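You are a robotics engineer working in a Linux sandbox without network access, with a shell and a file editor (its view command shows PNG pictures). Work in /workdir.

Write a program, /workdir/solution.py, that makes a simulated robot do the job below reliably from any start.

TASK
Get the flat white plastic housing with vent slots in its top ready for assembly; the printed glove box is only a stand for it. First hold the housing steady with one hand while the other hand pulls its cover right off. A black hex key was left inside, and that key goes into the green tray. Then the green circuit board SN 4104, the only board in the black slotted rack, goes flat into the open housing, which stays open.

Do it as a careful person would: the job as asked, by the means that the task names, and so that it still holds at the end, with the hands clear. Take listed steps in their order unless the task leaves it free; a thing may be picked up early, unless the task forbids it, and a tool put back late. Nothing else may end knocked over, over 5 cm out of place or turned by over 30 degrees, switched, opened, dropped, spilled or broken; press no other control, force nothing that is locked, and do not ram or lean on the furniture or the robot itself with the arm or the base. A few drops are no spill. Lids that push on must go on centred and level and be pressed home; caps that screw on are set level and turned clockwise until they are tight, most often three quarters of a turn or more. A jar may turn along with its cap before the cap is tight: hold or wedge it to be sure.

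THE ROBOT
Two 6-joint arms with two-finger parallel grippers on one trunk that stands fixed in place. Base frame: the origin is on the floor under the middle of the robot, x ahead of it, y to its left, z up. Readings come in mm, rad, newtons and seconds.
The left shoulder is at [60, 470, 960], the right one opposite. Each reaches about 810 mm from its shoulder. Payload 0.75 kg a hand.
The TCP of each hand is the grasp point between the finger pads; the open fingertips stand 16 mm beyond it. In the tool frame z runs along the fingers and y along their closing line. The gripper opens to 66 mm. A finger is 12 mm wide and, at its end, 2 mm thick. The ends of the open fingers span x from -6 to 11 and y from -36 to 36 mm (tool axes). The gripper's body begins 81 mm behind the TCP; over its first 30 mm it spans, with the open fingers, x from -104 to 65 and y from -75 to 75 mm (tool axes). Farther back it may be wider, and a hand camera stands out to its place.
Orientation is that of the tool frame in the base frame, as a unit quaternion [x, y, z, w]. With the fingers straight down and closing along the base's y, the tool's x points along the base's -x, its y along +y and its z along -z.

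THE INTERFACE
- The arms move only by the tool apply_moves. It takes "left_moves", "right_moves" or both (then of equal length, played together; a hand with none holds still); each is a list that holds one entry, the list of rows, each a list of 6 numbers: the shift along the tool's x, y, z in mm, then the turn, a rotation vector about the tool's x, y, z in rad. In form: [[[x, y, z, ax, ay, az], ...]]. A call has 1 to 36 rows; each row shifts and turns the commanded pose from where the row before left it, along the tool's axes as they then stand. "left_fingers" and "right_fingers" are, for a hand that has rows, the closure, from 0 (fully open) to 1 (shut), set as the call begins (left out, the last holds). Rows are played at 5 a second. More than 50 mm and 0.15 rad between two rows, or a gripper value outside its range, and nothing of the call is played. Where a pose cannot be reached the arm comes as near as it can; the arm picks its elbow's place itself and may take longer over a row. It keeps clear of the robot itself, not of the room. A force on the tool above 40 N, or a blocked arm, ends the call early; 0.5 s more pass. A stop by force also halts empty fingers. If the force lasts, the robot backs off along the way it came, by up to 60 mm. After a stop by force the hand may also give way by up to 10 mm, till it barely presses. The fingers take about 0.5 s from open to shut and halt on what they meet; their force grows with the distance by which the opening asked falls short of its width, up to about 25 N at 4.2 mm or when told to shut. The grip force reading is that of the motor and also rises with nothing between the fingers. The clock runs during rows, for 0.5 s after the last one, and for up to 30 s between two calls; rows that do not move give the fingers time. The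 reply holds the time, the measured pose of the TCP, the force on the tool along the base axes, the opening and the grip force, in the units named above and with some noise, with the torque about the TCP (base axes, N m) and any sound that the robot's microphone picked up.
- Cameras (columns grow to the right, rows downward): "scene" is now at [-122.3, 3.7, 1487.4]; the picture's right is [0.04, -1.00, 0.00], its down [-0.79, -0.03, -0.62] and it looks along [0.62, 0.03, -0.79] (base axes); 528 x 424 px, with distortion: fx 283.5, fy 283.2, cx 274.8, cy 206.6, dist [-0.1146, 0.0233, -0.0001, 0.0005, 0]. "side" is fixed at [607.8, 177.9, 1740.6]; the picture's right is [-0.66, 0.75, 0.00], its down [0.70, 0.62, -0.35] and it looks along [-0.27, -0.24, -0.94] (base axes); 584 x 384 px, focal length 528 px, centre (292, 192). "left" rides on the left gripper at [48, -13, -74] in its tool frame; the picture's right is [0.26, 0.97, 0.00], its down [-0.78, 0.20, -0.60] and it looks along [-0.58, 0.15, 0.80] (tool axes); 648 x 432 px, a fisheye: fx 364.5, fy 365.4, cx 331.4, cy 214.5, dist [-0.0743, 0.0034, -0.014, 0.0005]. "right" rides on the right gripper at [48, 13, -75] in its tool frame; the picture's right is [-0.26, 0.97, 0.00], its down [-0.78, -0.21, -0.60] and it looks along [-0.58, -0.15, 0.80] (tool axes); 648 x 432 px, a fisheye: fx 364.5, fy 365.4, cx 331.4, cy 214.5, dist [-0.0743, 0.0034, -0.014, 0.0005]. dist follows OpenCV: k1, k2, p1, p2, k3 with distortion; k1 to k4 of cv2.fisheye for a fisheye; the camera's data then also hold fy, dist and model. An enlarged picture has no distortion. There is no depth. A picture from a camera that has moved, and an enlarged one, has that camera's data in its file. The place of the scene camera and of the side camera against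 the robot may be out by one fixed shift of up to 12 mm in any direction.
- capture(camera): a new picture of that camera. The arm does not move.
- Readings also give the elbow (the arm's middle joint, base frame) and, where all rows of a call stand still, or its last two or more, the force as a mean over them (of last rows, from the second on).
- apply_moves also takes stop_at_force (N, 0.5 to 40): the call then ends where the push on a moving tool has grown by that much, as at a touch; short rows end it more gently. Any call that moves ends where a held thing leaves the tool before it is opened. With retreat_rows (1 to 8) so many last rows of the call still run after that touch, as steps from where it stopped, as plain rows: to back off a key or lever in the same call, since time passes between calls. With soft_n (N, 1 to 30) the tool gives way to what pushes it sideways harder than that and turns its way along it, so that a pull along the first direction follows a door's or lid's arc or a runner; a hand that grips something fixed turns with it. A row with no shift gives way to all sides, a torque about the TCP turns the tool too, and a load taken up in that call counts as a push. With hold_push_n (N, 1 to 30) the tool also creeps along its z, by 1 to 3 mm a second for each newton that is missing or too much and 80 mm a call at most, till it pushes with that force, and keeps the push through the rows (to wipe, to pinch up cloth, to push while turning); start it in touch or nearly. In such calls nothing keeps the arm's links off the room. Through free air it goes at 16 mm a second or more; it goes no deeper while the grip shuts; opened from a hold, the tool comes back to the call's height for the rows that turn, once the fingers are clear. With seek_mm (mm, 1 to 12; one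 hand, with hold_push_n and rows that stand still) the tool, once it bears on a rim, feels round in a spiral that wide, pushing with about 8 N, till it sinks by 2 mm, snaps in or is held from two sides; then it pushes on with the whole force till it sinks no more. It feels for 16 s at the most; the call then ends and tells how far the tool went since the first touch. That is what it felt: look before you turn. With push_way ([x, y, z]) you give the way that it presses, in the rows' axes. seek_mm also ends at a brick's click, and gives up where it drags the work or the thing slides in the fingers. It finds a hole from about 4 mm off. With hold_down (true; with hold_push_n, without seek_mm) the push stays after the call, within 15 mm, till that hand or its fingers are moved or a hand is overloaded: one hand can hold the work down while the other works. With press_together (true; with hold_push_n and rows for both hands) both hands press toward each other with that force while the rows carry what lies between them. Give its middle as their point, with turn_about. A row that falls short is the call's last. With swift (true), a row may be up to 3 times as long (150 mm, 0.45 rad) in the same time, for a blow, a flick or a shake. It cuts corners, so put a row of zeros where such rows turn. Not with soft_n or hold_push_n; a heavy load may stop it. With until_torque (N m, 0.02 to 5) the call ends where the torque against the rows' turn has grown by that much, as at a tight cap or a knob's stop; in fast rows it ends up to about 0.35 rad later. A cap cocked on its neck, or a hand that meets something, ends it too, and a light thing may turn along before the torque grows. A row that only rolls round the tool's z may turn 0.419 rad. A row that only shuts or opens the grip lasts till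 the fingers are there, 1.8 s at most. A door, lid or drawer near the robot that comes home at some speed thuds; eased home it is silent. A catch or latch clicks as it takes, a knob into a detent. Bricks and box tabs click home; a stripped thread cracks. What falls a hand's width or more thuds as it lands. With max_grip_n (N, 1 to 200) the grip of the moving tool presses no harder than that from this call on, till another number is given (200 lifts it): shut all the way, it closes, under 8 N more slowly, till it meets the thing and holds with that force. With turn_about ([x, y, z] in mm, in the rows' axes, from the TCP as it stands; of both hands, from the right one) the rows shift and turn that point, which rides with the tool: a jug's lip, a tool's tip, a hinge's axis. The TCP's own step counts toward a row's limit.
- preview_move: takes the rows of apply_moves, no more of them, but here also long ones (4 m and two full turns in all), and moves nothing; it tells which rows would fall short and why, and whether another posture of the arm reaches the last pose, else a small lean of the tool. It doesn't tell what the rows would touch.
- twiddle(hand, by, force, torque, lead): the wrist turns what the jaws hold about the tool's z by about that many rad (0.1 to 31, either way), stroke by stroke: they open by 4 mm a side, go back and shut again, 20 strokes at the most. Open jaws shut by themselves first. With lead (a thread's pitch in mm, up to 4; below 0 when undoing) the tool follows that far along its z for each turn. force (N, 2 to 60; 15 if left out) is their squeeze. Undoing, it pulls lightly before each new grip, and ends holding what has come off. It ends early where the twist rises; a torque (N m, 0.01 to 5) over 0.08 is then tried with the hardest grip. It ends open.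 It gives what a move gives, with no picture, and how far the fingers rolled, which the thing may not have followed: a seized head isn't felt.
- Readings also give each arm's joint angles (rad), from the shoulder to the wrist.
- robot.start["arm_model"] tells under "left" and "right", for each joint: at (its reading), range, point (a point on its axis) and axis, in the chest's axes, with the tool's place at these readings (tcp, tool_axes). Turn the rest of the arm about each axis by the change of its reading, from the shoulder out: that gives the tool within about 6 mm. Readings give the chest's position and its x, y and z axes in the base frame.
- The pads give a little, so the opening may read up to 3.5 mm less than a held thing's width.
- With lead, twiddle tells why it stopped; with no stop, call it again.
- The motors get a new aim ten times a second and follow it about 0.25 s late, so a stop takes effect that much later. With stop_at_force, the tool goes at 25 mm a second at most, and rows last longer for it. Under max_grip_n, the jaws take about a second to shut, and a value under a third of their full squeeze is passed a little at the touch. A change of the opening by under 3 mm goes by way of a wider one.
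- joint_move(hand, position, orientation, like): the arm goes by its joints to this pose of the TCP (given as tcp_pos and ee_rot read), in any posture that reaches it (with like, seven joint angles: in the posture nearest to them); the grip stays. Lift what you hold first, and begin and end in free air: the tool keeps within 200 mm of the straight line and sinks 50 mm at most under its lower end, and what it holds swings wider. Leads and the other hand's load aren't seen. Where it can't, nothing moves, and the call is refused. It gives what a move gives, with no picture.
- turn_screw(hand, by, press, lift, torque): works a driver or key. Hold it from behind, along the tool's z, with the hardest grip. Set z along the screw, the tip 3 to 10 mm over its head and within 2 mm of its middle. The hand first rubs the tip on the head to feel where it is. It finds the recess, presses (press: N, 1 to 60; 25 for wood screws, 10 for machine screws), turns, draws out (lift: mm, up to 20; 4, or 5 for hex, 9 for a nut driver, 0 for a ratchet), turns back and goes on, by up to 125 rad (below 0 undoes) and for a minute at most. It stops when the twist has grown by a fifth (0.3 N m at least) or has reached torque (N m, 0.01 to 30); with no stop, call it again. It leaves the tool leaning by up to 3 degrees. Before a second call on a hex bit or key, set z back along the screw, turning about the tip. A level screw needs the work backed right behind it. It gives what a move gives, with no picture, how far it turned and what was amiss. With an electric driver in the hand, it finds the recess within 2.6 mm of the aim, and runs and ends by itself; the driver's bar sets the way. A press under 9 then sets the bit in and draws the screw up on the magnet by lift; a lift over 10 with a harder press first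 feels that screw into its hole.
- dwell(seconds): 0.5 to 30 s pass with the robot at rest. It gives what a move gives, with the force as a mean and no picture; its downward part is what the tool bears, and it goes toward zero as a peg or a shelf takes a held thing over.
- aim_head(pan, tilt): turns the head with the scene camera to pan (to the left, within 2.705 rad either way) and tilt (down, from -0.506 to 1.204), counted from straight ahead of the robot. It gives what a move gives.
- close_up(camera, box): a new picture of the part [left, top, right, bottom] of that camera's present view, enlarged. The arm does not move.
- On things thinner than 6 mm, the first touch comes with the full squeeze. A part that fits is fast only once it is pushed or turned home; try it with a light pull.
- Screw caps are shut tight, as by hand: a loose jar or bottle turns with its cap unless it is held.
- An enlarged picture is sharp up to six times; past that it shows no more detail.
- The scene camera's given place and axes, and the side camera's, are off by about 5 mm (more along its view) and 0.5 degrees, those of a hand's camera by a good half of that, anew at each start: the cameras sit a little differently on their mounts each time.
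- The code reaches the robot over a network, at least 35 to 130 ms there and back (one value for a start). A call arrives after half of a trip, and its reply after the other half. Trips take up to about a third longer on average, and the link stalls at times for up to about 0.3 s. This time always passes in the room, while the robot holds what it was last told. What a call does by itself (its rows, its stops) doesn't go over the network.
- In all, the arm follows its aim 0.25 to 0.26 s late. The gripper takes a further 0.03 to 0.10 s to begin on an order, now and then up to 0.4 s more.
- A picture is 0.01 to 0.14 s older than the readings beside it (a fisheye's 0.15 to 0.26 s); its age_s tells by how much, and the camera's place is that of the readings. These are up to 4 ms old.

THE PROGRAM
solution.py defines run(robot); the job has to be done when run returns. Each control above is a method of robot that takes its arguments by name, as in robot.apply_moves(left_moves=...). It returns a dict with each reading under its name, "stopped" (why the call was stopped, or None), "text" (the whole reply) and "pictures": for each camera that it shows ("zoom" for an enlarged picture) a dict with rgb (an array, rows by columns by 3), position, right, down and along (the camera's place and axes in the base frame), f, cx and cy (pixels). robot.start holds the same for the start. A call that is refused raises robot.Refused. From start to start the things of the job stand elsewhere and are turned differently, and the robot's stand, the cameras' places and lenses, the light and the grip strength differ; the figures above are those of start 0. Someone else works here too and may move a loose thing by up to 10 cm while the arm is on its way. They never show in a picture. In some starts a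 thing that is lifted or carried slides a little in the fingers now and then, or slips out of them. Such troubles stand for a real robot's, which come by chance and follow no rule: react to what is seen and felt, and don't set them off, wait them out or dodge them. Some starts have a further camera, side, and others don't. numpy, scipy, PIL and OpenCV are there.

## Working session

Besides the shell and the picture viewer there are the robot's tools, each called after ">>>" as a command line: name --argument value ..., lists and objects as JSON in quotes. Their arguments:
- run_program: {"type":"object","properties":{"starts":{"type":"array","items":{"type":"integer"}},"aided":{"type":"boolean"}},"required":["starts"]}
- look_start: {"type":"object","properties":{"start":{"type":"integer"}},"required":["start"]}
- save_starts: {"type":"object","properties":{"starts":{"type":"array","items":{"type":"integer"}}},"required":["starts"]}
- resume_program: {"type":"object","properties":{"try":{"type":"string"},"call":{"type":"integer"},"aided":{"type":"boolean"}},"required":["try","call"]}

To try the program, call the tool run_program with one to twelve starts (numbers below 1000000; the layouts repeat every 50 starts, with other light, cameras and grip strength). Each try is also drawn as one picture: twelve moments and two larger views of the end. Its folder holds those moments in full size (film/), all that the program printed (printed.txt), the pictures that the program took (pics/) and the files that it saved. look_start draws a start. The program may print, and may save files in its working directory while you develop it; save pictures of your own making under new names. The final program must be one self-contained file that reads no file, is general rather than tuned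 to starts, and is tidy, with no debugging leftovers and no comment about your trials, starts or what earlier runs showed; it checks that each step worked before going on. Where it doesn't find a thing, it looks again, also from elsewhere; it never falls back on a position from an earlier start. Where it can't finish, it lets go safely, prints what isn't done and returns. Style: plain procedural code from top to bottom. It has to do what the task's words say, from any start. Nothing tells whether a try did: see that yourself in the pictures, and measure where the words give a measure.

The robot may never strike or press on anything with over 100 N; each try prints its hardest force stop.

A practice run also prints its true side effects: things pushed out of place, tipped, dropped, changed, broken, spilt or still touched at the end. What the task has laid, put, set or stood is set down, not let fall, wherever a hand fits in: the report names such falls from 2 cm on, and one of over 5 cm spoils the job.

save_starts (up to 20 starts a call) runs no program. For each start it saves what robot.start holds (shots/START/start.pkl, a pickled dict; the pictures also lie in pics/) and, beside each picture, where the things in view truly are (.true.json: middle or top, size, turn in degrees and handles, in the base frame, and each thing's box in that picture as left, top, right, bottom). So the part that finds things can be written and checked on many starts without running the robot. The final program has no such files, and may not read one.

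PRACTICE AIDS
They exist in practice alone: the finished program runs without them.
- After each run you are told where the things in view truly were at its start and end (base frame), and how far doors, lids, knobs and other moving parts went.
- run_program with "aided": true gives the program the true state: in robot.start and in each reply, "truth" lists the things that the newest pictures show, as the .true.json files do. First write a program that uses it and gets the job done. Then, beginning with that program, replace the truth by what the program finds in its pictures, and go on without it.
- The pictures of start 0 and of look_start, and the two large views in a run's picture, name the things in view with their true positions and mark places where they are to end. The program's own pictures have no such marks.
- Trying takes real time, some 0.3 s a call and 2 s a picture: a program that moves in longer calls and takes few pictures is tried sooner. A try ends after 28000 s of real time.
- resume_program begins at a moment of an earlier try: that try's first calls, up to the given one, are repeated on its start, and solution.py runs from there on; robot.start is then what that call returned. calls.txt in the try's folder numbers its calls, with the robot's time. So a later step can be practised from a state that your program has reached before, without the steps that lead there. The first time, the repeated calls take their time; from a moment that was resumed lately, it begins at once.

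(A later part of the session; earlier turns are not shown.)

```bash
cd /workdir && cat src/p3.py; sed -n 1,330p src/p4.py
```

```text
# ---------------------------------------------------------------- looking round

def set_up(robot):
    STATE.update(robot=robot, reply=robot.start, heard=[], top=shoulder('left')[2] - 35, surveyed=False, cover=None,
                 key_fell=False, failed_grips=[],
                 lenses={name: as_camera(picture) for name, picture in robot.start['pictures'].items()})
    for hand in SIDE:
        joints = read_joints(hand)
        ARMS[hand] = dict(order=joints + JOINT_SAG, aim=joints, way=np.zeros(6, int), stiction=np.zeros(2),
                          loaded=False, stopped=False, closure=0.0,
                          mount=inv(read_pose(hand)) @ STATE['lenses'][hand]['pose'])
        forget_errors(hand)


def park(hand):
    home = pose(pointing(0, 90), [230, -560 * SIDE[hand], 1120])
    if norm(tip(hand) - home[:3, 3]) > 30:
        travel(hand, home)


def check_cameras():
    """Each hand's camera looks at its open fingers, from further places if the ground behind them is too dark."""
    for hand in SIDE:
        park(hand)
        brightest = 0
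        for ahead, inward in ((0, 0), (40, -60), (40, 90), (80, 200)):
            move(hand, pose(pointing(0, 90), [230 + ahead, (inward - 560) * SIDE[hand], 1120]), width=OPENING)
            picture = capture(hand)
            brightest = np.maximum(brightest, picture['grey'])
            if calibrate_mount(hand, dict(picture, grey=brightest)):
                break
        park(hand)
    return True


def scene_close_up(centre, radius):
    """Turns the head to a place and enlarges it."""
    way = centre - STATE['lenses']['scene']['pose'][:3, 3]
    STATE['robot'].aim_head(pan=float(np.arctan2(way[1], way[0])), tilt=float(np.arctan2(-way[2], norm(way[:2]))))
    capture('scene')
    return close_up('scene', centre, radius)


def survey_shut_housing():
    """Enlarges the brightest patches within reach till one shows the vent slots. Returns the housing's pose."""
    plane = pose(origin=[430, 0, shoulder('left')[2] - 60])
    for head_tilt in (0.85, 0.7, 1.0, 0.85):
        STATE['robot'].aim_head(pan=0.0, tilt=head_tilt)
        whiteness = cv2.blur(plan_view(capture('scene'), plane, 300, 0.25, 'rgb').min(2).astype(np.float32), (24, 24))
        whiteness -= 0.3 * norm(np.indices(whiteness.shape) - len(whiteness) / 2, axis=0)
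        for _ in range(6):
            cell = np.unravel_index(whiteness.argmax(), whiteness.shape)
            guess = pose(origin=plan_points(plane, 300, 0.25, np.array(cell))[0])
            cover = find_cover(scene_close_up(guess[:3, 3], 140), guess)
            if cover is not None:
                camera = scene_close_up(cover[:3, 3], 110)
                closer = find_cover(camera, levelled(cover))
                cover = cover if closer is None else closer
                if not STATE['surveyed']:
                    STATE.update(top=cover[2, 3], surveyed=True)
                sight = (cover - camera['pose'])[:3, 3]
                return shifted(levelled(cover), sight * (STATE['top'] - cover[2, 3]) / sight[2])
            cv2.circle(whiteness, cell[::-1], 28, 0, -1)
    raise RuntimeError('the housing with its vent slots is not in sight')


def survey_open_housing():
    """The open housing's pose by the scene camera, whose view the hands must leave free."""
    guess, found = STATE['housing'], []
    for ahead in (0, -30, 30):
        found.append(find_rim(scene_close_up(at(guess, [ahead, 0, 0]), 180), guess))
        score, housing = max(found, key=lambda result: result[0])
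        if score > 3.5:
            break
    if score < 1:
        raise RuntimeError('the open housing is not in sight')
    STATE['housing'] = housing
    return housing


def survey_tray(housing):
    for aside, half in ((270, 260), (100, 520)):
        plane = shifted(housing, [0, aside, BENCH_Z + TRAY_HEIGHT / 2])
        tray = find_tray(scene_close_up(plane[:3, 3], half), plane, half)
        if tray is not None:
            return shifted(tray, Z * TRAY_HEIGHT / 2)
    raise RuntimeError('the green tray is not in sight')


def survey_board(housing):
    """The board's pose by the scene camera, sought in the housing and then ever more widely, and the picture.

    The picture has a further layer that marks what is black, like the rack, or close to black.
    """
    searches = [([0, 0, FLOOR_Z], 110, (0, 20), (-4, 0, 4, 176, 180, 184))]
    searches += [([30, aside, BENCH_Z + RACK_HEIGHT / 2], 300, (0,), range(0, 360, 8)) for aside in (-290, -100, -480)]
    for shift, half, rises, headings in searches:
        plane = shifted(housing, shift)
        camera = scene_close_up(plane[:3, 3], min(half, 280))
        board = find_board(camera, plane, half, rises, headings)
        if board is not None and BENCH_Z - 18 < board[2, 3] - STATE['top'] < 40:
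            black = cv2.erode(camera['grey'], disc(7)) < 0.55 * np.percentile(camera['grey'], 75)
            return levelled(board) if tilt(board) < 5 else board, dict(camera, black=black)
    raise RuntimeError('the circuit board is not in sight')


def view_poses(hand, axes, target, floor):
    """Hand poses with these axes, above floor, from which the camera sees the target past the fingers."""
    for aside in (0, -14, 14, -26, 26):
        for ahead in (17, 10, 26, 36):
            for distance in (200, 170, 150, 230, 260):
                sight = axes @ unit([-np.tan(np.radians(ahead)), np.tan(np.radians(aside - 7 * SIDE[hand])), 1])
                view = pose(axes, target - distance * sight - axes @ ARMS[hand]['mount'][:3, 3])
                if view[2, 3] > floor:
                    yield view


def go_to_view(hand, axes, target, floor, width=OPENING, load=NOTHING):
    for reach in (570, FULL_REACH - 6):
        view = first_reachable(hand, view_poses(hand, axes[:3, :3], target, floor), reach)
        if view is not None:
            return travel(hand, view, width, load)
    raise RuntimeError(f'the {hand} hand cannot get a view of {target.round()}')


def wall_axes(pitch, lean):
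    """Fingers astride a wall that runs along x, dipping by pitch in its plane and leaning across it; camera on top."""
    return turn(X, lean) @ pointing(0, pitch, 180)


def lowest_corner(axes):
    return 4.85 * abs(axes[2, 0])


def housing_boxes(housing, thing, margin=3):
    """What the hand has to keep out of: for a thing in the housing its walls, else all of it and its stand."""
    top = RIM_Z + margin
    if np.all(np.abs((inv(housing) @ thing)[:2, 3]) < [HALF_DEPTH, HALF_WIDTH]):
        x, y = HALF_DEPTH - WALL - margin, HALF_WIDTH - WALL - margin
        return [(housing, -x - 25, -x, -y, y, top), (housing, x, x + 25, -y, y, top),
                (housing, -x - 25, x + 25, -y - 25, -y, top), (housing, -x - 25, x + 25, y, y + 25, top),
                (housing, -400, 400, -400, 400, STAND_Z + margin)]
    x, y = HALF_DEPTH + margin, HALF_WIDTH + margin
    return [(housing, -x, x, -y, y, top), (housing, -x - 10, x + 10, -y - 60, y + 60, STAND_Z)]


# ---------------------------------------------------------------- taking the cover off

BRACE_AXES = pointing(-90, 33, 180)
SLIDE = 28


def look_at_cover(hand, axes, guess):
    """The cover's pose as the hand sees it with these axes, or None."""
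    radius = 110
    for _ in range(4):
        go_to_view(hand, axes, at(guess, [10, 0, 0]), STATE['top'] + 45)
        seen = find_cover(close_up(hand, guess[:3, 3], radius), guess, radius + 30)
        if seen is not None and radius == 110 and norm((seen - guess)[:2, 3]) < 35:
            return seen
        guess, radius = (guess, 220) if seen is None else (pose(guess, [*seen[:2, 3], STATE['top']]), 110)
    return None


def sight_shut_housing(hand, axes, housing):
    """Calibrates the arm on the shut housing, whose place the scene camera tells. Returns the housing's pose."""
    forget_errors(hand)
    for limit in (30, 60, 60):
        seen = look_at_cover(hand, axes, housing)
        if seen is not None and norm((seen - housing)[:2, 3]) < limit:
            calibrate(hand, seen, housing)
            return housing
        park(hand)
        housing = survey_shut_housing()
    raise RuntimeError(f'the {hand} camera does not find the cover')


def brace(housing):
    """Sets both left fingertips against the housing's left wall, under the cover. Returns their place."""
    target = housing @ pose(BRACE_AXES, [0, HALF_WIDTH + 3, STAND_Z + 7.5])
    move('left', shifted(target, [0, 18, 22]), width=56)
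    move('left', shifted(target, [0, 8, 1]), 10, 2.5)
    move('left', target, 5, [3, 1.5, 1.5])
    return target[:3, 3]


def withdraw_brace():
    shift_hand('left', [0, 30, 2], 10)
    shift_hand('left', [0, 10, 70])


def push_axes(housing):
    options = [housing @ pose(wall_axes(pitch, lean), [0, -HALF_WIDTH - 10, 0])
               for lean in (0, 8, 16, 24, 32) for pitch in (80, 70, 60, 50, 45)]
    for reach in (535, 555, 580):
        option = first_reachable('right', options, reach, [25 * Y])
        if option is not None:
            return option[:3, :3]
    raise RuntimeError('the housing is out of reach')


def approach_edge(cover, axes, height):
    """Sets the right fingertips before the cover's right edge, height above the rim. Returns the pose of the touch."""
    touch = pose(axes, at(cover, [0, -HALF_WIDTH, RIM_Z + height + lowest_corner(axes)]) - 4 * Y)
    move('right', shifted(touch, [0, -16, 25]), width=3)
    move('right', shifted(touch, [0, -12, 0]), 8, [4, 3, 1.5])
    move('right', shifted(touch, [0, -3, 0]), 4, [3, 2, 0.9])
    return touch


def unlatch(touch, braced):
    """Pushes the cover's edge, with the left hand holding against it. Tells whether the fingertips got on."""
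    outward = unit((touch[:3, 3] - shoulder('right')) * [1, 1, 0])
    yielding = unit(Y - 0.7 * outward * outward[1])
    for _ in range(16):
        advance = tip('right') - touch[:3, 3]
        if advance[1] > 9 or lag('right')[1] > 22:
            break
        nudge('right', 2.5 * yielding - X * np.clip(0.6 * advance[0], -1.5, 1.5))
        given = (tip('left') - braced) * [1, 1, 0]
        if norm(given) > 1.2:
            nudge('left', np.clip(-0.7 * given, -2, 2))
    got_on = (tip('right') - touch[:3, 3])[1] > 9
    if not got_on:
        shift_hand('right', -3 * Y)
    move('left', pose(aimed_pose('left'), braced + 20 * Y), 5)
    return got_on


def slide_cover(housing, touch, distance, expected):
    """Pushes the loose cover along the rim, then looks. Returns the poses of the housing and the cover."""
    if distance:
        move('right', shifted(touch, Y * distance), 3, [6, 2.5, 6])
    shift_hand('right', [0, -4, 0])
    shift_hand('right', [0, -3, 50])
    cover = look_at_cover('right', wall_grip(housing), shifted(housing, Y * expected))
    if cover is None:
        raise RuntimeError('the right camera does not find the cover')
    bare = find_right_wall(close_up('right', housing[:3, 3], 110), housing)
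    if bare is None:
        bare = housing if any('pop' in sound for sound in STATE['heard']) else cover
    return bare, cover


def wall_grip(housing, depth=13):
    options = [housing @ pose(wall_axes(pitch, lean), [-25, WALL / 2 - HALF_WIDTH, RIM_Z - depth])
               for lean, pitch in ((0, 80), (0, 70), (0, 60), (3, 60), (4, 52), (5, 45), (5, 40))]
    for reach in (550, 570, 590):
        grip = first_reachable('right', options, reach, [25 * Z])
        if grip is not None:
            return shifted(grip, Z * lowest_corner(grip))
    raise RuntimeError("the housing's wall is out of reach")


def overhang(housing, cover):
    return (inv(housing) @ cover)[1, 3]


def loosen_cover():
    """Unlatches the cover against the left hand and slides it aside. Notes where it and the housing then lie."""
    height = 2.5
    for _ in range(6):
        housing = survey_shut_housing()
        home = sight_shut_housing('left', housing[:3, :3] @ BRACE_AXES, housing)
        braced, axes = brace(home), push_axes(home)
        housing = sight_shut_housing('right', axes, survey_shut_housing())
        if norm((housing - home)[:2, 3]) < 10:
            STATE.setdefault('home', home)
            touch = approach_edge(housing, axes, height)
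            distance = SLIDE * unlatch(touch, braced)
            housing, cover = slide_cover(housing, touch, distance, distance)
            for _ in range(3):
                if 8 < overhang(housing, cover) < SLIDE - 5:
                    touch = approach_edge(pose(cover, [*cover[:2, 3], STATE['top']]), axes, height)
                    housing, cover = slide_cover(housing, touch, SLIDE + 1 - overhang(housing, cover), SLIDE)
            if overhang(housing, cover) > 15:
                STATE.update(housing=housing, cover=cover)
                return
            height += -2 if distance else 2
        withdraw_brace()
        park('right')
    raise RuntimeError('the cover does not come loose')


def hold_housing(housing):
    """Pinches the bare right wall, after a look from close by. Returns the housing's pose."""
    for _ in range(4):
        travel('right', shifted(wall_grip(housing), Z * 36), 12)
        seen = find_right_wall(close_up('right', at(housing, [-10, -HALF_WIDTH, RIM_Z]), 60), housing, SHIFTED_ONLY)
        housing = housing if seen is None else seen
        grip = wall_grip(housing)
        move('right', shifted(grip, Z * 22), 8, [4, 1.2, 3])
        move('right', grip, 5)
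        if tip('right')[2] < grip[2, 3] + 8 and 0.3 < set_fingers('right', 0) < WALL + 3:
            return housing
        set_fingers('right', 12)
        shift_hand('right', Z * 25)
    raise RuntimeError("the right hand gets no hold of the housing's wall")


def cover_rest(spot, azimuth, depth, slope, pitch, width, back=0):
    """The left hand's pose under the near edge of the cover, whose far edge is on the bench and which slopes so."""
    axes, way, length = pointing(azimuth, pitch, 90), turn(Z, azimuth) @ X, 2 * HALF_WIDTH - depth
    edge_place = spot + way * (HALF_WIDTH - back) + turn(Z, azimuth) @ turn(Y, slope) @ [-length, 0, 0] + 2 * Z
    return pose(axes, edge_place + axes[:, 1] * np.sign(axes[2, 1]) * width / 2)


def laying_poses(spot, azimuth, depth):
    """The left hand's way in laying the cover down: above the spot, with the far edge down, and then open."""
    touch = cover_rest(spot, azimuth, depth, 32, 32, 3)
    return [pose(pointing(azimuth, 16, 90), touch[:3, 3] + Z * 80), touch,
            *(cover_rest(spot, azimuth, depth, slope, pitch, OPENING, back)
              for slope, pitch, back in ((11, 46, 0), (1, 62, 8), (0.5, 70, 40)))]


def choose_cover_spot(tray, housing, half=380, scale=0.5):
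    """A bare place on the bench, no nearer to its front edge than the tray or the housing, and the hand's azimuth."""
    plane = pose(origin=tray[:3, 3] - Z * TRAY_HEIGHT)
    room = bench_room(scene_close_up(plane[:3, 3] + 100 * Y, half), plane, half, scale)
    front = (min(tray[0, 3], housing[0, 3]) - 5 - plane[0, 3] + half) * scale
    cells = np.argwhere(room[::5, ::5] > 85) * 5
    cells = cells[cells[:, 0] > front]
    spots, rooms = plan_points(plane, half, scale, cells), room[tuple(cells.T)]
    costs = np.abs(norm(spots - plane[:3, 3], axis=1) - 235) - 4 * np.minimum(rooms, 125) - 30 * np.minimum(rooms, 98)
    for least_room in (50, 0):
        for index in np.argsort(costs):
            for azimuth in (-90, -75, -60, -45, -30, -15, 0):
                behind = cells[index] - 170 * scale * turn(Z, azimuth)[:2, 0]
                free = behind[0] < front or map_coordinates(room, behind[:, None], order=0)[0] >= least_room
                if free and strain('left', *laying_poses(spots[index], azimuth, 15)) < 50:
                    return spots[index], azimuth
    raise RuntimeError('there is no room on the bench for the cover')


def holds_cover():
    return 2.5 < opening('left') < 9


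def pull_cover(housing):
    """Pinches the cover's overhang with the left hand and pulls it off. Returns how deep it is held, or None."""
    for _ in range(4):
        cover = look_at_cover('left', BRACE_AXES, STATE['cover'])
        if cover is None or cover[2, 3] < STATE['top'] - 15 or tilt(cover) > 15:
            return None
        STATE['cover'], depth = cover, np.clip(overhang(housing, cover) - 5, 10, 20)
        pinch = cover @ pose(pointing(-90, 8, 90), [0, HALF_WIDTH - depth, -3])
        travel('left', shifted(pinch, [0, depth + 30, 50]), width=30)
        move('left', shifted(pinch, [0, depth + 12, 0]), 12, 3)
        move('left', pinch, 6, 3)
        set_fingers('left', 0)
        for pull, step in (([0, 25, 8], 5), ([0, 60, 45], 8), ([0, 150, 55], 15)):
            if holds_cover():
                move('left', shifted(pinch, pull), step)
        if holds_cover():
            return depth
        set_fingers('left', 30)
        withdraw_brace()
    raise RuntimeError('the left hand gets no hold of the cover')


def lay_cover(spot, azimuth, depth):
    """Sets the far edge on the bench, then lowers the near edge on the lower finger and draws that out."""
    corners = np.array([[x, 0, z] for x in (-HALF_DEPTH, HALF_DEPTH) for z in (0, 2 * HALF_WIDTH - depth)])
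    above, touch, *lowering = laying_poses(spot, azimuth, depth)
    travel('left', above, load=corners, step=15)
    move('left', shifted(touch, Z * 25), 12, 3)
    move('left', touch, 5)
    for width in (14, 30, OPENING):
        set_fingers('left', width, 2)
    for frame in lowering:
        press_to('left', frame, 5)
    shift_hand('left', Z * 120, 25)


def release_housing(housing):
    """Draws the housing a little toward the arm that would otherwise have to stretch, and lets it go."""
    home = STATE['home'][:3, 3]
    right, left = (norm((home - shoulder(hand))[:2]) for hand in ('right', 'left'))
    wanted = (np.clip(right - 630, 0, 36) * unit([-0.45, -0.9, 0]) if right > left
              else np.clip(left - 640, 0, 36) * unit([-0.45, 0.9, 0]))
    shift = (home + wanted - housing[:3, 3]) * [1, 1, 0]
    if norm(wanted) > 8 or norm(shift) > 20:
        press_to('right', shifted(hand_pose('right'), shift), 4)
        STATE['housing'] = shifted(housing, shift)
    set_fingers('right', 14)
    shift_hand('right', Z * 50, 10)


def open_housing():
    """Takes the cover off the held housing and lays it on the bench. Tells whether the housing is open."""
    if STATE['cover'] is None:
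        loosen_cover()
    housing = hold_housing(STATE['housing'])
    grip = tip('right')
    withdraw_brace()
    park('left')
    spot, azimuth = choose_cover_spot(survey_tray(housing), housing)
    depth = pull_cover(housing)
    if depth is not None:
        lay_cover(spot, azimuth, depth)
    release_housing(shifted(housing, (tip('right') - grip) * [1, 1, 0]))
    park('left')
    park('right')
    cover = find_cover(scene_close_up(STATE['housing'][:3, 3], 140), STATE['housing'])
    return cover is None or cover[2, 3] < STATE['top'] - 15


# ---------------------------------------------------------------- the hex key

def look_into_housing(hand, axes, housing):
    """A picture of the open housing with the hand in these axes. Calibrates the arm on the rim, if that shows well."""
    go_to_view(hand, axes, at(housing, [0, 0, -15]), STATE['top'] + 40)
    camera = close_up(hand, housing[:3, 3], 105)
    seen = find_rim_close_by(camera, housing)
    if seen is not None:
        calibrate(hand, seen, housing)
    return placed(hand, camera)


KEY_SQUEEZE, CLEARANCE = 9, 11
KEY_GRIPS = [((x, 0, 0), 0, abs(x) / 3) for x in (0, 12, -14, 26, 40)] + [((-34, 24, 0), 1, 20)]


def tray_boxes(tray):
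    inner, outer = TRAY_HALF - 6, TRAY_HALF + 6
    return [(tray @ pose(turn(Z, angle)), inner, outer, -outer, outer, 3) for angle in range(0, 360, 90)]


def key_grip(key, boxes):
    """The easiest pose for the left hand astride an arm of the key and clear of the boxes, and the opening for it."""
    options = sorted((doubt + 1.5 * abs(skew) + ((pitch - 75) / 6) ** 2 + 2 * abs(lean) + 2 * (20 - width),
                      place, axis, back + skew, pitch, lean, width) for place, axis, doubt in KEY_GRIPS
                     for back in (0, 180) for skew in (0, 10, -10, 20, -20) for lean in (0, 10, -10)
                     for pitch in (45, 52, 60, 70, 80, 90, 100, 110, 120, 130) for width in (20, 14))
    best, least = None, np.inf
    for cost, place, axis, azimuth, pitch, lean, width in options:
        if cost > least:
            break
        arm = key[:3, axis]
        axes = turn(arm, lean) @ pointing(np.degrees(np.arctan2(arm[1], arm[0])) + azimuth, pitch, 180)
        grip = pose(axes, at(key, place) + Z * (lowest_corner(axes) + abs(axes[2, 1]) * width / 2 - 2.5))
        cost += 15 * intrusion(at(grip, hand_points(width)), boxes)
        cost += (strain('left', grip, shifted(grip, Z * 70)) / 10) ** 2 if cost < least else 0
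        best, least = ((grip, width), cost) if cost < least else (best, least)
    if least > 220:
        raise RuntimeError('the key lies where the hand cannot grip it')
    return best


def looking_down(place, aside):
    """Axes in which the left hand easily looks at a place."""
    options = [pose(pointing(aside - 90, pitch, 180), place + [0, 50, 60]) for pitch in (70, 60, 50, 40)]
    easy = first_reachable('left', options, 570)
    return options[-1] if easy is None else easy


def look_for_key(housing, tray):
    """The key's pose. It is sought in the housing, beside it and in the tray, from three sides."""
    for aside in (0, 30, -25):
        axes = looking_down(housing[:3, 3], aside)
        key = find_key(look_into_housing('left', axes, housing), shifted(housing, Z * FLOOR_Z), HALF_WIDTH - 10)
        for part in (0.5, 1):
            if key is None:
                place = (1 - part) * housing[:3, 3] + part * tray[:3, 3]
                go_to_view('left', axes, place, STATE['top'] + 20)
                camera = close_up('left', place, 160)
                keys = (find_key(camera, pose(origin=[*place[:2], STATE['top'] + level]), 120, LEVEL)
                        for level in (BENCH_Z, STAND_Z))
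                key = next((key for key in keys if key is not None), None)
        if key is not None:
            return key
    raise RuntimeError('the key is not in sight')
```

```bash
cd /workdir && sed -n 330,660p src/p4.py; cat src/dev.py; cat src/exp3.py; cat lg.sh ls.sh; cat sv.py
```

```text
def pick_key(key, grip, width):
    """Lifts the key in a light grip, after a look from close by. Returns its middle's pose in the hand, or None."""
    travel('left', shifted(grip, Z * 45), OPENING)
    seen = fit_key(close_up('left', key[:3, 3], 70), key)
    if seen is None:
        return None
    grip = seen @ inv(key) @ grip
    move('left', shifted(grip, Z * 34), width=width)
    move('left', shifted(grip, Z * 14), 8, 2)
    if lower_onto('left', grip, 10) < 10:
        move('left', hand_pose('left'))
        set_fingers('left', 0, 7, max_grip_n=KEY_SQUEEZE)
    shift_hand('left', Z * (RIM_Z - FLOOR_Z + CLEARANCE - 2), 6)
    return inv(grip) @ pose(origin=at(seen, KEY_MIDDLE)) if holds_key() else None


def holds_key():
    return 1.5 < opening('left') < 9


def look_at_tray(axes, tray, housing, load):
    """The tray's pose as the left hand sees it, and the picture."""
    for _ in range(3):
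        go_to_view('left', axes, tray[:3, 3], STATE['top'] - 5, None, load)
        camera = close_up('left', tray[:3, 3], 200)
        guess, tray = tray, find_tray(camera, pose(origin=tray[:3, 3]), 200)
        if tray is None:
            park('left')
            tray = survey_tray(housing)
        elif norm(tray[:3, 3] - guess[:3, 3]) < 35:
            break
    return tray, camera


def carry_key(held, tray, housing):
    """Brings the held key to just above the tray, wherever that now is. Returns its pose and the hand's for laying."""
    in_tray = tray[:3, 3] + Z * (TRAY_FLOOR - TRAY_HEIGHT + 2.5)
    options = [pose(turn(Z, angle), in_tray) @ inv(held) for angle in range(0, 360, 10)]
    lay = min(options, key=lambda lay: (strain('left', lay, shifted(lay, Z * 130)) / 10) ** 2
              + 15 * norm(rotvec(lay @ inv(hand_pose('left')))))
    load = at(held, turn(Z[None] * np.arange(12)[:, None], 30) @ [50, 0, -2.5])
    stand = housing_boxes(housing, tray, CLEARANCE) + housing_boxes(STATE['home'], tray, CLEARANCE)[1:]
    hover = shifted(lay, Z * (TRAY_HEIGHT - TRAY_FLOOR + CLEARANCE))
    arrived = carry('left', hover, load, stand)
    if not holds_key() or arrived and green_around(capture('left'), in_tray, 55):
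        return tray, lay
    seen, _ = look_at_tray(lay, tray, housing, load)
    move('left', shifted(hover, seen[:3, 3] - tray[:3, 3]), 15)
    return seen, shifted(lay, seen[:3, 3] - tray[:3, 3])


def place_key(held, tray, housing):
    """Sets the held key down in the middle of the tray. Returns the tray's pose and the key's, if it shows there."""
    STATE['key_fell'] = True
    tray, lay = carry_key(held, tray, housing)
    if holds_key():
        move('left', shifted(lay, Z * 14), 6, 5)
    if not holds_key():
        return tray, None
    STATE['key_fell'] = False
    lower_onto('left', lay, 14)
    shift_hand('left', Z)
    set_fingers('left', 18)
    shift_hand('left', Z * 60, 10)
    set_fingers('left', OPENING, 2)
    tray, camera = look_at_tray(lay, tray, housing, NOTHING)
    return tray, find_key(camera, shifted(tray, Z * (TRAY_FLOOR - TRAY_HEIGHT)), 60)


def lies_in(key, tray):
    return key is not None and np.abs(at(inv(tray) @ key, KEY_EDGES[:, :3])[:, :2]).max() < TRAY_HALF


def move_key():
    """Takes the key to the tray from wherever it lies; one that fell in is set down anew. Tells whether it is there."""
    housing = survey_open_housing()
    tray = survey_tray(housing)
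    key = look_for_key(housing, tray)
    if lies_in(key, tray) and not STATE['key_fell']:
        return True
    STATE['key_fell'] = False
    held = pick_key(key, *key_grip(key, housing_boxes(housing, key) + tray_boxes(tray)))
    if held is None:
        return False
    tray, key = place_key(held, tray, housing)
    return lies_in(key, tray)


# ---------------------------------------------------------------- the circuit board

BOARD_GRIPS = (((30, 12), 0, 23.0, 0), ((36, 12), 0, 23.0, 3), ((20.8, 12), 90, 35.5, 0), ((10, 3.3), 0, 26.5, 25))
BOARD_PARTS = [(pose(), *part) for part in (
    (21.5, 38.5, 0.5, 23.5, 14), (3, 19, 7.5, 16.5, 8), (4.5, 21.5, -10, -2, 8), (33, 46, -40, -19, 9),
    (8, 16, 32, 40, 11), (31, 39, 39, 47, 11), (11, 19, -50, -42, 11), (-46, -15, -39, 35, 4))]
BOARD_CORNERS = np.array([[x * BOARD_DEPTH, y * BOARD_WIDTH, -BOARD_THICKNESS] for x in (-1, 1) for y in (-1, 1)])
FINGER_ROOM = 12


def rack_level():
    return STATE['top'] + BENCH_Z + RACK_HEIGHT


def points_in_rack(points, board, rack):
    """How many points lie under the rack's top, not straight over the board, and where the picture shows black."""
    under = at(inv(board), points)
    under = under - np.outer(under[:, 2] / board[2, 2], board[2, :3])
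    beside = np.any(np.abs(under[:, :2]) > [BOARD_DEPTH - 2, BOARD_WIDTH - 2], axis=1)
    black = map_coordinates(rack['black'], project(rack, points).T[::-1], order=0)
    return np.sum(beside & black & (points[:, 2] < rack_level() + 8))


def way_up(grip):
    """The most upright way that leads between the fingers."""
    return unit(Z - grip[2, 1] * grip[:3, 1])


def board_obstacles(housing, board):
    """The housing or its walls, its stand and the bench."""
    return housing_boxes(housing, board)[:-1] + [(STATE['home'], -66, 66, -112, 112, STAND_Z + 3),
                                                 (housing, -999, 999, -999, 999, BENCH_Z - 10)]


def laid_board(hand, housing, flip, slope):
    """The board's pose on the housing's floor; with a slope, the edge far from the hand's shoulder is raised."""
    outward = unit((housing[:3, 3] - shoulder(hand)) * [1, 1, 0])
    middle = housing[:3, 3] - outward * (1.5 + norm(BOARD_CORNERS[0]) * (1 - np.cos(np.radians(slope))))
    board = pose(turn(np.cross(outward, Z), slope) @ housing[:3, :3] @ turn(Z, flip), middle)
    return shifted(board, Z * (housing[2, 3] + FLOOR_Z - at(board, BOARD_CORNERS)[:, 2].min()))


def board_holds():
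    """The ways to hold the board by its tall parts: the hand's pose on it, the span and how doubtful it is."""
    for middle, azimuth, span, doubt in BOARD_GRIPS:
        for back in (0, 180):
            for pitch in (65, 75, 60, 55, 85, 51, 47, 95, 105, 115, 125, 132):
                axes = pointing(azimuth + back, pitch, 180)
                hold = pose(axes, [*middle, 1.5 + lowest_corner(axes)])
                points = at(hold, np.vstack([hand_points(span + part * FINGER_ROOM) for part in (0.1, 0.5, 1.2)]))
                if not any(intrusion(points + off * turn(Z, azimuth)[:, 0], BOARD_PARTS) for off in (-2.5, 0, 2.5)):
                    yield hold, span, doubt + ((pitch - 70) / 6) ** 2


def taking_cost(hand, grip, span, board, rack, housing):
    """How hard it is to reach the grip, and how near the hand comes to the things round the board."""
    way = [shifted(grip, way_up(grip) * height) for height in (0, 18)]
    points = np.vstack([at(frame, hand_points(span + FINGER_ROOM)) for frame in way])
    return ((strain(hand, *way, shifted(grip, Z * 110)) / 12) ** 2 + 25 * STATE['failed_grips'].count((hand, span))
            + 15 * intrusion(points, board_obstacles(housing, board)) + 25 * points_in_rack(points, board, rack))


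def plan_board(board, rack, housing):
    """The easiest way to take and lay the board: its cost, the hand, the hand's pose on the board, span, flip, slope."""
    best, boxes = (np.inf,), housing_boxes(housing, housing)
    for (hold, span, doubt), hand in product(board_holds(), SIDE):
        taking = doubt + taking_cost(hand, board @ hold, span, board, rack, housing)
        for flip, slope in product((0, 180), range(0, 19, 3)) if taking < best[0] else ():
            laying = laid_board(hand, housing, flip, slope) @ hold
            cost = taking + 5 * slope + (strain(hand, laying, shifted(laying, Z * 40)) / 10) ** 2
            if cost < best[0] and not intrusion(at(laying, hand_points(span + 2)), boxes):
                cost += 15 * np.abs(solve(hand, laying) - solve(hand, board @ hold)).max()
                best = (cost, hand, hold, span, flip, slope) if cost < best[0] else best
    if best[0] == np.inf:
        raise RuntimeError('the board is out of reach')
    return best


def look_at_board(hand, hold, guess):
    """The board's pose as the hand sees it when turned for the hold."""
    half, headings = 120, range(-8, 9, 4)
    for _ in range(4):
        floor = max(guess[2, 3] + 40, STATE['top']) - (hand_points() @ (guess @ hold)[2, :3]).min()
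        go_to_view(hand, guess @ hold, guess[:3, 3], floor)
        seen = find_board(close_up(hand, guess[:3, 3], half), guess, half, (-25, 0, 25), headings)
        if seen is None:
            half, headings = 200, range(0, 360, 8)
            continue
        seen = levelled(seen) if tilt(seen) < 5 else seen
        if norm(rotvec(seen @ inv(guess))) < 0.15 and norm((seen - guess)[:3, 3]) < 25:
            return seen
        guess, half, headings = seen, 120, range(-8, 9, 4)
    raise RuntimeError(f'the {hand} camera does not find the board')


def board_close_by(hand, expected, stiffness=FREE):
    """The pose of a board that is in the hand or just under it, or None."""
    return find_board(close_up(hand, expected[:3, 3], 85), expected, 105, (0,), range(-8, 9, 4), stiffness)


def holds_board(hand, span):
    return 12 < opening(hand) < span + 4


def pick_board(hand, hold, span, board, housing):
    """Lifts the board, after a look from close by and from above the rack. Tells whether the hand holds it."""
    hover = shifted(board @ hold, way_up(board @ hold) * 18 + Z * 22)
    points = at(hover, hand_points())
    rise = max(rack_level() + 15 - points[:, 2].min(), rise_over(points, housing_boxes(housing, board, 8)))
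    travel(hand, shifted(hover, Z * rise), OPENING)
    seen = board_close_by(hand, board, HARDLY_TURNED * 10)
    if seen is None:
        return False
    set_fingers(hand, span + FINGER_ROOM, 2)
    grip, up = seen @ hold, way_up(seen @ hold)
    for height in np.arange(12 + 15 * (rise // 15), 0, -15):
        above = shifted(grip, up * 18 + Z * height)
        move(hand, above)
        if norm(tip(hand) - above[:3, 3]) > 8:
            return False
    move(hand, shifted(grip, up * 18), 8, 1.5)
    if press_to(hand, shifted(grip, up * 1.5), 4) and lag(hand) @ up > -2.5:
        nudge(hand, -2 * up)
    if (tip(hand) - grip[:3, 3]) @ up < 5:
        set_fingers(hand, 0)
    if not holds_board(hand, span):
        set_fingers(hand, span + FINGER_ROOM)
        shift_hand(hand, up * 20, 8)
        return False
    shift_hand(hand, Z * 12, 4)
    shift_hand(hand, Z * max(30, STATE['top'] + 16 - tip(hand)[2]), 10)
    return holds_board(hand, span)


def carry_board(hand, hold, span, target):
    travel(hand, target, load=at(inv(hold), BOARD_CORNERS), step=15, headroom=9)
    if not holds_board(hand, span):
        raise RuntimeError('the board has slipped out of the hand')


def lower_board(hand, hold, span, laid):
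    """Lowers the held board to the pose laid. Tells whether it got past the rim; if not, it is lifted again."""
    carry_board(hand, hold, span, shifted(laid @ hold, Z * 40))
    seen = board_close_by(hand, hand_pose(hand) @ inv(hold))
    target = laid @ (hold if seen is None else inv(seen) @ hand_pose(hand))
    move(hand, shifted(target, Z * 34), 8, 1.2)
    press_to(hand, shifted(target, Z * 16), 4)
    if lag(hand)[2] > -4.5 and lower_onto(hand, target, 8) < 10:
        return True
    shift_hand(hand, Z * 30, 8)
    return False


def place_board(hand, hold, span, flip, slope):
    """Sets the held board down in the housing, whose place is checked from beside it first, and lets go."""
    for _ in range(3):
        if SIDE[hand] * (STATE['housing'][1, 3] - tip(hand)[1]) < 190:
            laying = laid_board(hand, STATE['housing'], flip, 0) @ hold
            carry_board(hand, hold, span, shifted(laying, [0, -240 * SIDE[hand], 45]))
        if lower_board(hand, hold, span, laid_board(hand, survey_open_housing(), flip, slope)):
            set_fingers(hand, opening(hand) + 9)
            shift_hand(hand, Z * 50, 8)
            return
    raise RuntimeError("the board does not get past the housing's rim")


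def lies_flat_in(board, housing):
    return tilt(board) < 5 and norm(board[:3, 3] - at(housing, Z * FLOOR_Z)) < 18


def move_board():
    """Lays the board into the housing from wherever it lies. Tells whether it lies flat there."""
    housing = survey_open_housing()
    board, rack = survey_board(housing)
    if lies_flat_in(board, housing):
        return True
    looked = None
    for _ in range(3):
        cost, hand, hold, span, flip, slope = plan_board(board, rack, housing)
        if hand == looked:
            break
        if looked:
            park(looked)
        if not attempt(look_into_housing, hand, laid_board(hand, housing, flip, 0) @ hold, housing):
            look_into_housing(hand, laid_board(hand, housing, flip, slope) @ hold, housing)
        board, looked = look_at_board(hand, hold, board), hand
    if cost > 500:
        raise RuntimeError('the board lies where no hand can grip it')
    STATE['failed_grips'].append((hand, span))
    if not pick_board(hand, hold, span, board, housing):
        return False
    STATE['failed_grips'].pop()
    place_board(hand, hold, span, flip, slope)
    park(hand)
    housing = survey_open_housing()
    return lies_flat_in(survey_board(housing)[0], housing)


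# ---------------------------------------------------------------- the job

def let_go(hand):
    """Sets down what the hand still holds, and takes the hand away."""
    if ARMS[hand]['closure'] == 1 and opening(hand) > 1.5:
        while lag(hand)[2] > -3.5 or not ARMS[hand]['loaded']:
            if tip(hand)[2] < STATE['top'] + BENCH_Z or not nudge(hand, -3 * Z):
                break
        set_fingers(hand, min(opening(hand) + 12, OPENING))
        shift_hand(hand, Z * 50, 10)
    park(hand)


def attempt(step, *arguments):
    """Runs a step. Tells whether it worked."""
    try:
        return step(*arguments)
    except (RuntimeError, STATE['robot'].Refused) as trouble:
        print(f'Trouble: {trouble}.')
        return False


def run(robot):
    set_up(robot)
    steps = [(check_cameras, 2, 'get the hands ready'), (open_housing, 3, 'take the cover off'),
             (move_key, 6, 'put the key into the tray'), (move_board, 6, 'lay the board into the housing')]
    for index, (step, tries, _) in enumerate(steps):
        for _ in range(tries):
            done = attempt(step)
            for hand in SIDE:
                attempt(let_go, hand)
            if done:
                break
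        else:
            print('Not done:', ', '.join(task for _, _, task in steps[index:]) + '.')
            return
    print('Done: the cover is off, the key is in the tray and the board lies in the housing.')


import sys, pickle, traceback, time
np.set_printoptions(precision=1,suppress=True,linewidth=220)
TRUTH={}; SAVED=[]; SHOWN={}
def upd(r):
    for t in r.get('truth',[]): TRUTH[t['name']]=t
SHORT={'board housing':'H','housing cover':'C','hex key':'K','circuit board':'B','pass tray':'T','board rack':'R','box of nitrile gloves':'G'}
def tr():
    out=[]
    for n,t in TRUTH.items():
        if 'centre' not in t: continue
        v=np.array([*t['centre'],t.get('yaw') or 0.,t.get('tilt') or 0.],float)
        if n not in SHOWN and n not in SHORT: SHOWN[n]=v
        if n not in SHOWN or np.abs(v-SHOWN[n]).max()>1.5:
            SHOWN[n]=v; out.append(f"{SHORT.get(n,n)}{[int(a) for a in v[:3]]}/{v[3]:.0f}/{v[4]:.0f}")
    return ' '.join(out)
def fmt(T): return None if T is None else f'{T[:3,3]} h{heading(T):.1f} t{tilt(T):.1f}'
class Spy:
    def __init__(s,r): s.r=r; s.start=r.start; s.Refused=r.Refused; s.n=0; upd(r.start)
    def __getattr__(s,name):
        def f(**k):
            r=getattr(s.r,name)(**k); s.n+=1; upd(r)
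            if name in('capture','close_up'): print(f'#{s.n}',name,k)
            return r
        return f
_drive=drive
JL=[]
def drive(hand,path,width=None,pressing=False,rest=1,**k):
    q0=read_joints(hand); o0=ARMS[hand]['order'].copy()
    n=len(STATE['heard']); ok=_drive(hand,path,width,pressing,rest,**k); r=STATE['reply']
    span=norm(at(read_pose(hand),-WRIST_TO_TIP)-shoulder(hand))
    print(f"#{STATE['robot'].n} {r['time_s']:.0f}s {hand[0]}{'P' if pressing else ''} n{len(path)} {tip(hand).round()} lag{forward(hand,ARMS[hand]['aim'])[:3,3]-read_pose(hand)[:3,3]} d{span:.0f} F{norm(r[hand+'_force']):.0f} op{opening(hand)}".replace('. ',' ').replace('.]',']'),tr(),*STATE['heard'][n:],('STOP '+r['stopped'] if r['stopped'] else '')[:90],'REACH' if 'out of reach' in r['text'] else '')
    JL.append(dict(hand=hand,raw=np.delete(r[hand+'_joint angles'],2),q0=q0,o0=o0,q=read_joints(hand),o=ARMS[hand]['order'].copy(),aim=ARMS[hand]['aim'].copy(),way=ARMS[hand]['way'].copy(),n=len(path),p=pressing,ok=ok))
    return ok
def keep(tag,camera,**k):
    SAVED.append(dict(tag=tag,cam={a:b for a,b in camera.items() if a!='grey'},truth=dict(TRUTH),hands={h:hand_pose(h) for h in ARMS},errors={h:ARMS[h]['errors'] for h in ARMS},top=STATE.get('top'),**k))
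def _wrap(name):
    f=globals()[name]
    def g(camera,*a,**k):
        r=f(camera,*a,**k)
        if camera is not None:
            T=r if isinstance(r,np.ndarray) and r.shape==(4,4) else None
            if name=='find_rim': T=r[1]; STATE['dbg']=round(float(r[0]),1)
            if name=='bench_room': keep(name,camera,args=a); return r
            print('  ',len(SAVED),name,fmt(T) if T is not None else r,str(STATE.pop('dbg',''))[:60].replace('np.float32','').replace('np.float64',''),tr()); keep(name,camera,seen=T,args=a,result=r)
        return r
    globals()[name]=g
for _n in [n for n in list(globals()) if (n.startswith('find_') or n in('fit_key','bench_room','green_around')) and n not in ('find_slot_ends',)]: _wrap(_n)
def _note(name,show=lambda r:r):
    f=globals()[name]
    def g(*a,**k):
        if show is None: print('==',name)
        r=f(*a,**k)
        if show: print('  =',name,show(r))
        return r
    g.__name__=name
    globals()[name]=g
for _n in ('open_housing','hold_housing','pull_cover','lay_cover','move_key','pick_key','place_key','move_board','pick_board','lower_board'): _note(_n,None)
_note('calibrate_mount'); _note('plan_board',lambda r:(round(r[0]),r[1],r[2][:3,2],*r[3:])); _note('key_grip',lambda r:(r[0][:3,2],r[1])); _note('choose_cover_spot')
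_calibrate=calibrate
def calibrate(hand,seen,known):
    _calibrate(hand,seen,known); e=ARMS[hand]['errors']
    print('  = calibrate',hand,(seen-known)[:3,3],np.degrees(rotvec(seen@inv(known))),'->',np.degrees(e[:6]),e[6:])
_run=run
def run(robot):
    out=sys.stdout; sys.stdout=open('log.txt','w'); t=time.time()
    try: _run(Spy(robot))
    except Exception: traceback.print_exc(file=sys.stdout); print(traceback.format_exc()[-150:],file=out)
    finally:
        print('real time',time.time()-t); sys.stdout.close(); sys.stdout=out; pickle.dump(SAVED,open('saved.pkl','wb')); pickle.dump(JL,open('jl.pkl','wb'))
        print(*[l.strip()[:110] for l in open('log.txt') if l.startswith(('Trouble','Not done','Done'))],sep='\n')

DROPS=[-245,-110,-45,-145,-180]
_place=place_board
def place_board(hand, hold, span, flip, slope):
    if not DROPS: return _place(hand, hold, span, flip, slope)
    y=DROPS.pop(0); home=STATE['home']
    opts=[pose(turn(Z,f+a),home[:3,3]+[15,y,10+9*(s>0)])@pose(turn(unit([1,-1,0])*(1 if f==0 else -1),s))@hold for s in (0,8) for a in (0,15,-15) for f in (flip,180-flip)]
    t=first_reachable(hand,opts)
    print('Trouble? DROP at',y,hand,t is not None)
    if t is not None: carry_board(hand,hold,span,t)
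    set_fingers(hand,span+20); shift_hand(hand,Z*40)
    STATE['dropped']=True
    raise RuntimeError('dropped')
def run(robot):
    set_up(robot)
    check_cameras()
    for _ in range(2):
        done=attempt(open_housing)
        for hand in SIDE: attempt(let_go,hand)
        if done: break
    fails=0
    while fails<3:
        STATE['dropped']=False
        done=attempt(move_board)
        for hand in SIDE: attempt(let_go,hand)
        if done: print('Done',DROPS); return
        fails=0 if STATE['dropped'] else fails+1
        if STATE['dropped']: STATE['failed_grips']=[]
    print('Not done',DROPS)
#!/bin/bash
d=$(ls -d /workdir/runs/*_start$1 | tail -1); grep -v "close_up\|capture" $d/log.txt | sed 's/, /,/g; s/  */ /g; s/\[ /[/g; s/ \]/]/g; s/\. / /g; s/\.\]/]/g; s/find_//' | cut -c1-${2:-170}
#!/bin/bash
# short log: only looks, notes, and moves with events
./lg.sh $1 ${2:-170} | grep -v "^#.*op[0-9.]* *$"
import sys,pickle
from core import *
from mos import mos
def load(run): 
    L=pickle.load(open(f'/workdir/runs/{run}/saved.pkl','rb'))
    for e in L: e['cam']['grey']=e['cam']['rgb'].astype(np.float32).mean(2)
    return L
def draw(c,T=None,E=None,col=(255,0,0),im=None):
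    im=np.ascontiguousarray(c['rgb'].copy()) if im is None else im
    if T is not None:
        for u in project(c,at(T,E[:,:3])): 
            if abs(u).max()<5000: cv2.circle(im,(int(round(u[0])),int(round(u[1]))),1,col,-1)
    return im
if __name__=='__main__':
    L=load(sys.argv[1]); print([(i,e['tag']) for i,e in enumerate(L)])
    L=[L[int(i)] for i in sys.argv[4:]] or L
    mos([draw(e['cam'],e.get('seen',e.get('guess')),e.get('E',COVER_EDGES)) for e in L],int(sys.argv[2]),'a.png',float(sys.argv[3]))
```

```bash
cd /workdir && ./lg.sh 113 200 | sed -n '/== move_key/,$p' | head -70; ls runs/036_start113 runs/036_start113/film
```

```text
== move_key
 13 rim [375 100.5 905.3] h0.6 t0.0 6.0 
 14 tray [384.2 371.5 817.8] h79.2 t0.0 (166,163,26204) 
#116 195s l n40 [383 120 993] lag[0.2 -1.9 -0.6] d474 F17 op66.0 
 15 rim_close_by [373.7 100.3 903.3] h0.4 t0.5 19.2 
 = calibrate left [-1.4 -0.1 -2.1] [-0.2 0.5 -0.1] -> [0.7 0 -0.9 -1 0.6 0.6] [5.6 -5.6 1.4]
 16 fit_key [359.7 88.2 877.8] h50.4 t180.0 (0.95,79,219) 
 17 key [359.7 88.2 877.8] h50.4 t180.0 
 = key_grip (array([0 ,-0.3,-0.9]),20)
== pick_key
#118 198s l n4 [363 89 944] lag[-2.8 -0.5 -1.9] d456 F7 op66.0 
#119 200s l n1 [362 89 925] lag[-2.2 -0.3 -3] d448 F7 op66.0 
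 18 fit_key [359.6 87.6 877.8] h67.8 t180.0 (0.9,59,230) 
#121 201s l n1 [360 88 911] lag[-0.8 -0.1 -0.4] d444 F8 op19.6 
#122 202s l n3 [360 87 891] lag[-0.6 0.7 -0.1] d438 F8 op19.6 
#123 204s lP n4 [360 87 878] lag[-0.6 1.1 0.4] d434 F7 op19.6 G[389,135,833]/-90/0 
#124 205s lP n1 [361 86 878] lag[-0.8 1.3 -1.2] d434 F10 op19.5 
#125 206s lP n1 [361 86 878] lag[-1.2 1.8 -3.1] d434 F10 op19.5 
#126 207s l n1 [361 86 878] lag[-0 0.1 -0.1] d434 F15 op19.5 
#127 210s l n0 [361 86 878] lag[-0.5 0.3 -0.1] d435 F7 op5.2 H[367,108,880]/-89/0 K[372,107,872]/-89/0 
#128 212s l n6 [361 85 913] lag[0 0.8 -2] d446 F9 op5.2 K[372,106,907]/-89/0 
== place_key
Trouble: the left hand has lost what it held.
#130 216s l n2 [366 182 945] lag[-1.4 2.4 -2.9] d399 F10 op0.0 K[337,145,887]/-101/162 
#132 225s l n38 [230 556 1121] lag[0.2 3.5 -1.2] d418 F10 op0.0 
== move_key
 19 rim [370.4 99.4 905.3] h0.7 t0.0 6.0 
 20 tray [384.4 371.6 817.8] h79.4 t0.0 (166,163,26180) 
#140 241s l n40 [379 117 991] lag[-0.8 0 0.8] d474 F16 op66.2 
 21 rim_close_by [371 100.1 905] h0.7 t0.1 17.5 
 = calibrate left [0.7 0.7 -0.3] [0 0 0] -> [0.7 0 -0.9 -1 0.6 0.6] [4.9 -6 1.6]
 22 fit_key [351.9 126.7 877.8] h82.1 t0.0 (0.8,67,200) 
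 23 key [351.9 126.7 877.8] h82.1 t0.0 
 = key_grip (array([0 , 0.2,-1]),20)
== pick_key
#143 253s l n44 [353 126 940] lag[-1.3 0.9 0.9] d508 F15 op66.2 
#144 254s l n1 [354 124 923] lag[-1.8 2.7 -1.4] d503 F8 op66.2 
 24 fit_key None (0.49,64,216) 
#146 255s l n1 [355 123 942] lag[-1.7 0.7 -1.2] d513 F8 op66.2 
#147 260s l n22 [229 559 1122] lag[0.5 1.1 -1.7] d419 F13 op66.2 
== move_key
 25 rim [370.4 99.5 905.3] h0.7 t0.0 6.0 
 26 tray [384.4 371.7 817.8] h79.4 t0.0 (166,163,26196) 
#155 276s l n40 [378 117 990] lag[0.5 -0.1 2] d472 F16 op66.2 
 27 rim_close_by [370.6 98.8 905.6] h0.8 t0.2 15.5 
 = calibrate left [0.3 -0.7 0.3] [-0.2 0.1 0.1] -> [0.7 0.1 -0.9 -1.1 0.6 0.6] [4.6 -5.9 1.7]
 28 fit_key [351.9 126.7 877.8] h82.1 t0.0 (0.8,76,233) 
 29 key [351.9 126.7 877.8] h82.1 t0.0 
 = key_grip (array([0 , 0.2,-1]),20)
== pick_key
#158 288s l n44 [353 126 942] lag[-0.8 0.4 -0.7] d508 F19 op66.2 
#159 289s l n1 [352 127 924] lag[-0.2 0.1 -3] d500 F8 op66.2 
 30 fit_key None (0.45,74,226) 
#161 291s l n1 [352 127 942] lag[0 0.1 -0.7] d509 F9 op66.2 
#162 296s l n22 [231 557 1122] lag[-1.5 2.8 -2.3] d421 F14 op66.2 
== move_key
 31 rim [370.4 99.4 905.3] h0.8 t0.0 6.0 
 32 tray [384.4 371.8 817.8] h79.4 t0.0 (166,164,26193) 
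#170 311s l n40 [379 116 990] lag[-0.6 1 2.2] d474 F13 op66.2 
 33 rim_close_by [370.4 99.8 905.2] h0.7 t0.1 17.9 
 = calibrate left [-0 0.4 -0.1] [0.1 0.1 -0] -> [0.7 0 -0.9 -1 0.6 0.6] [4.4 -5.8 1.5]
 34 fit_key [351.8 126.7 877.8] h82.3 t0.0 (0.77,68,207) 
 35 key [351.8 126.7 877.8] h82.3 t0.0 
 = key_grip (array([0 , 0.2,-1]),20)
== pick_key
#173 323s l n44 [352 126 940] lag[-0 0.5 1] d508 F20 op66.2 
#174 324s l n1 [352 125 922] lag[-0.7 1.6 -1.2] d501 F7 op66.2 
 36 fit_key None (0.48,68,226) 
#176 326s l n1 [353 125 937] lag[-0.3 0.3 4] d510 F10 op66.2 
#177 331s l n22 [228 560 1121] lag[1.5 0.2 -0.5] d419 F14 op66.2 
runs/036_start113:
calls.txt
film
film.png
jl.pkl
log.txt
pics
printed.txt
saved.pkl
solution.py

runs/036_start113/film:
00_0s.png
01_24s.png
02_35s.png
03_68s.png
04_99s.png
05_140s.png
06_177s.png
07_224s.png
08_286s.png
09_337s.png
10_368s.png
11_401s.png
```

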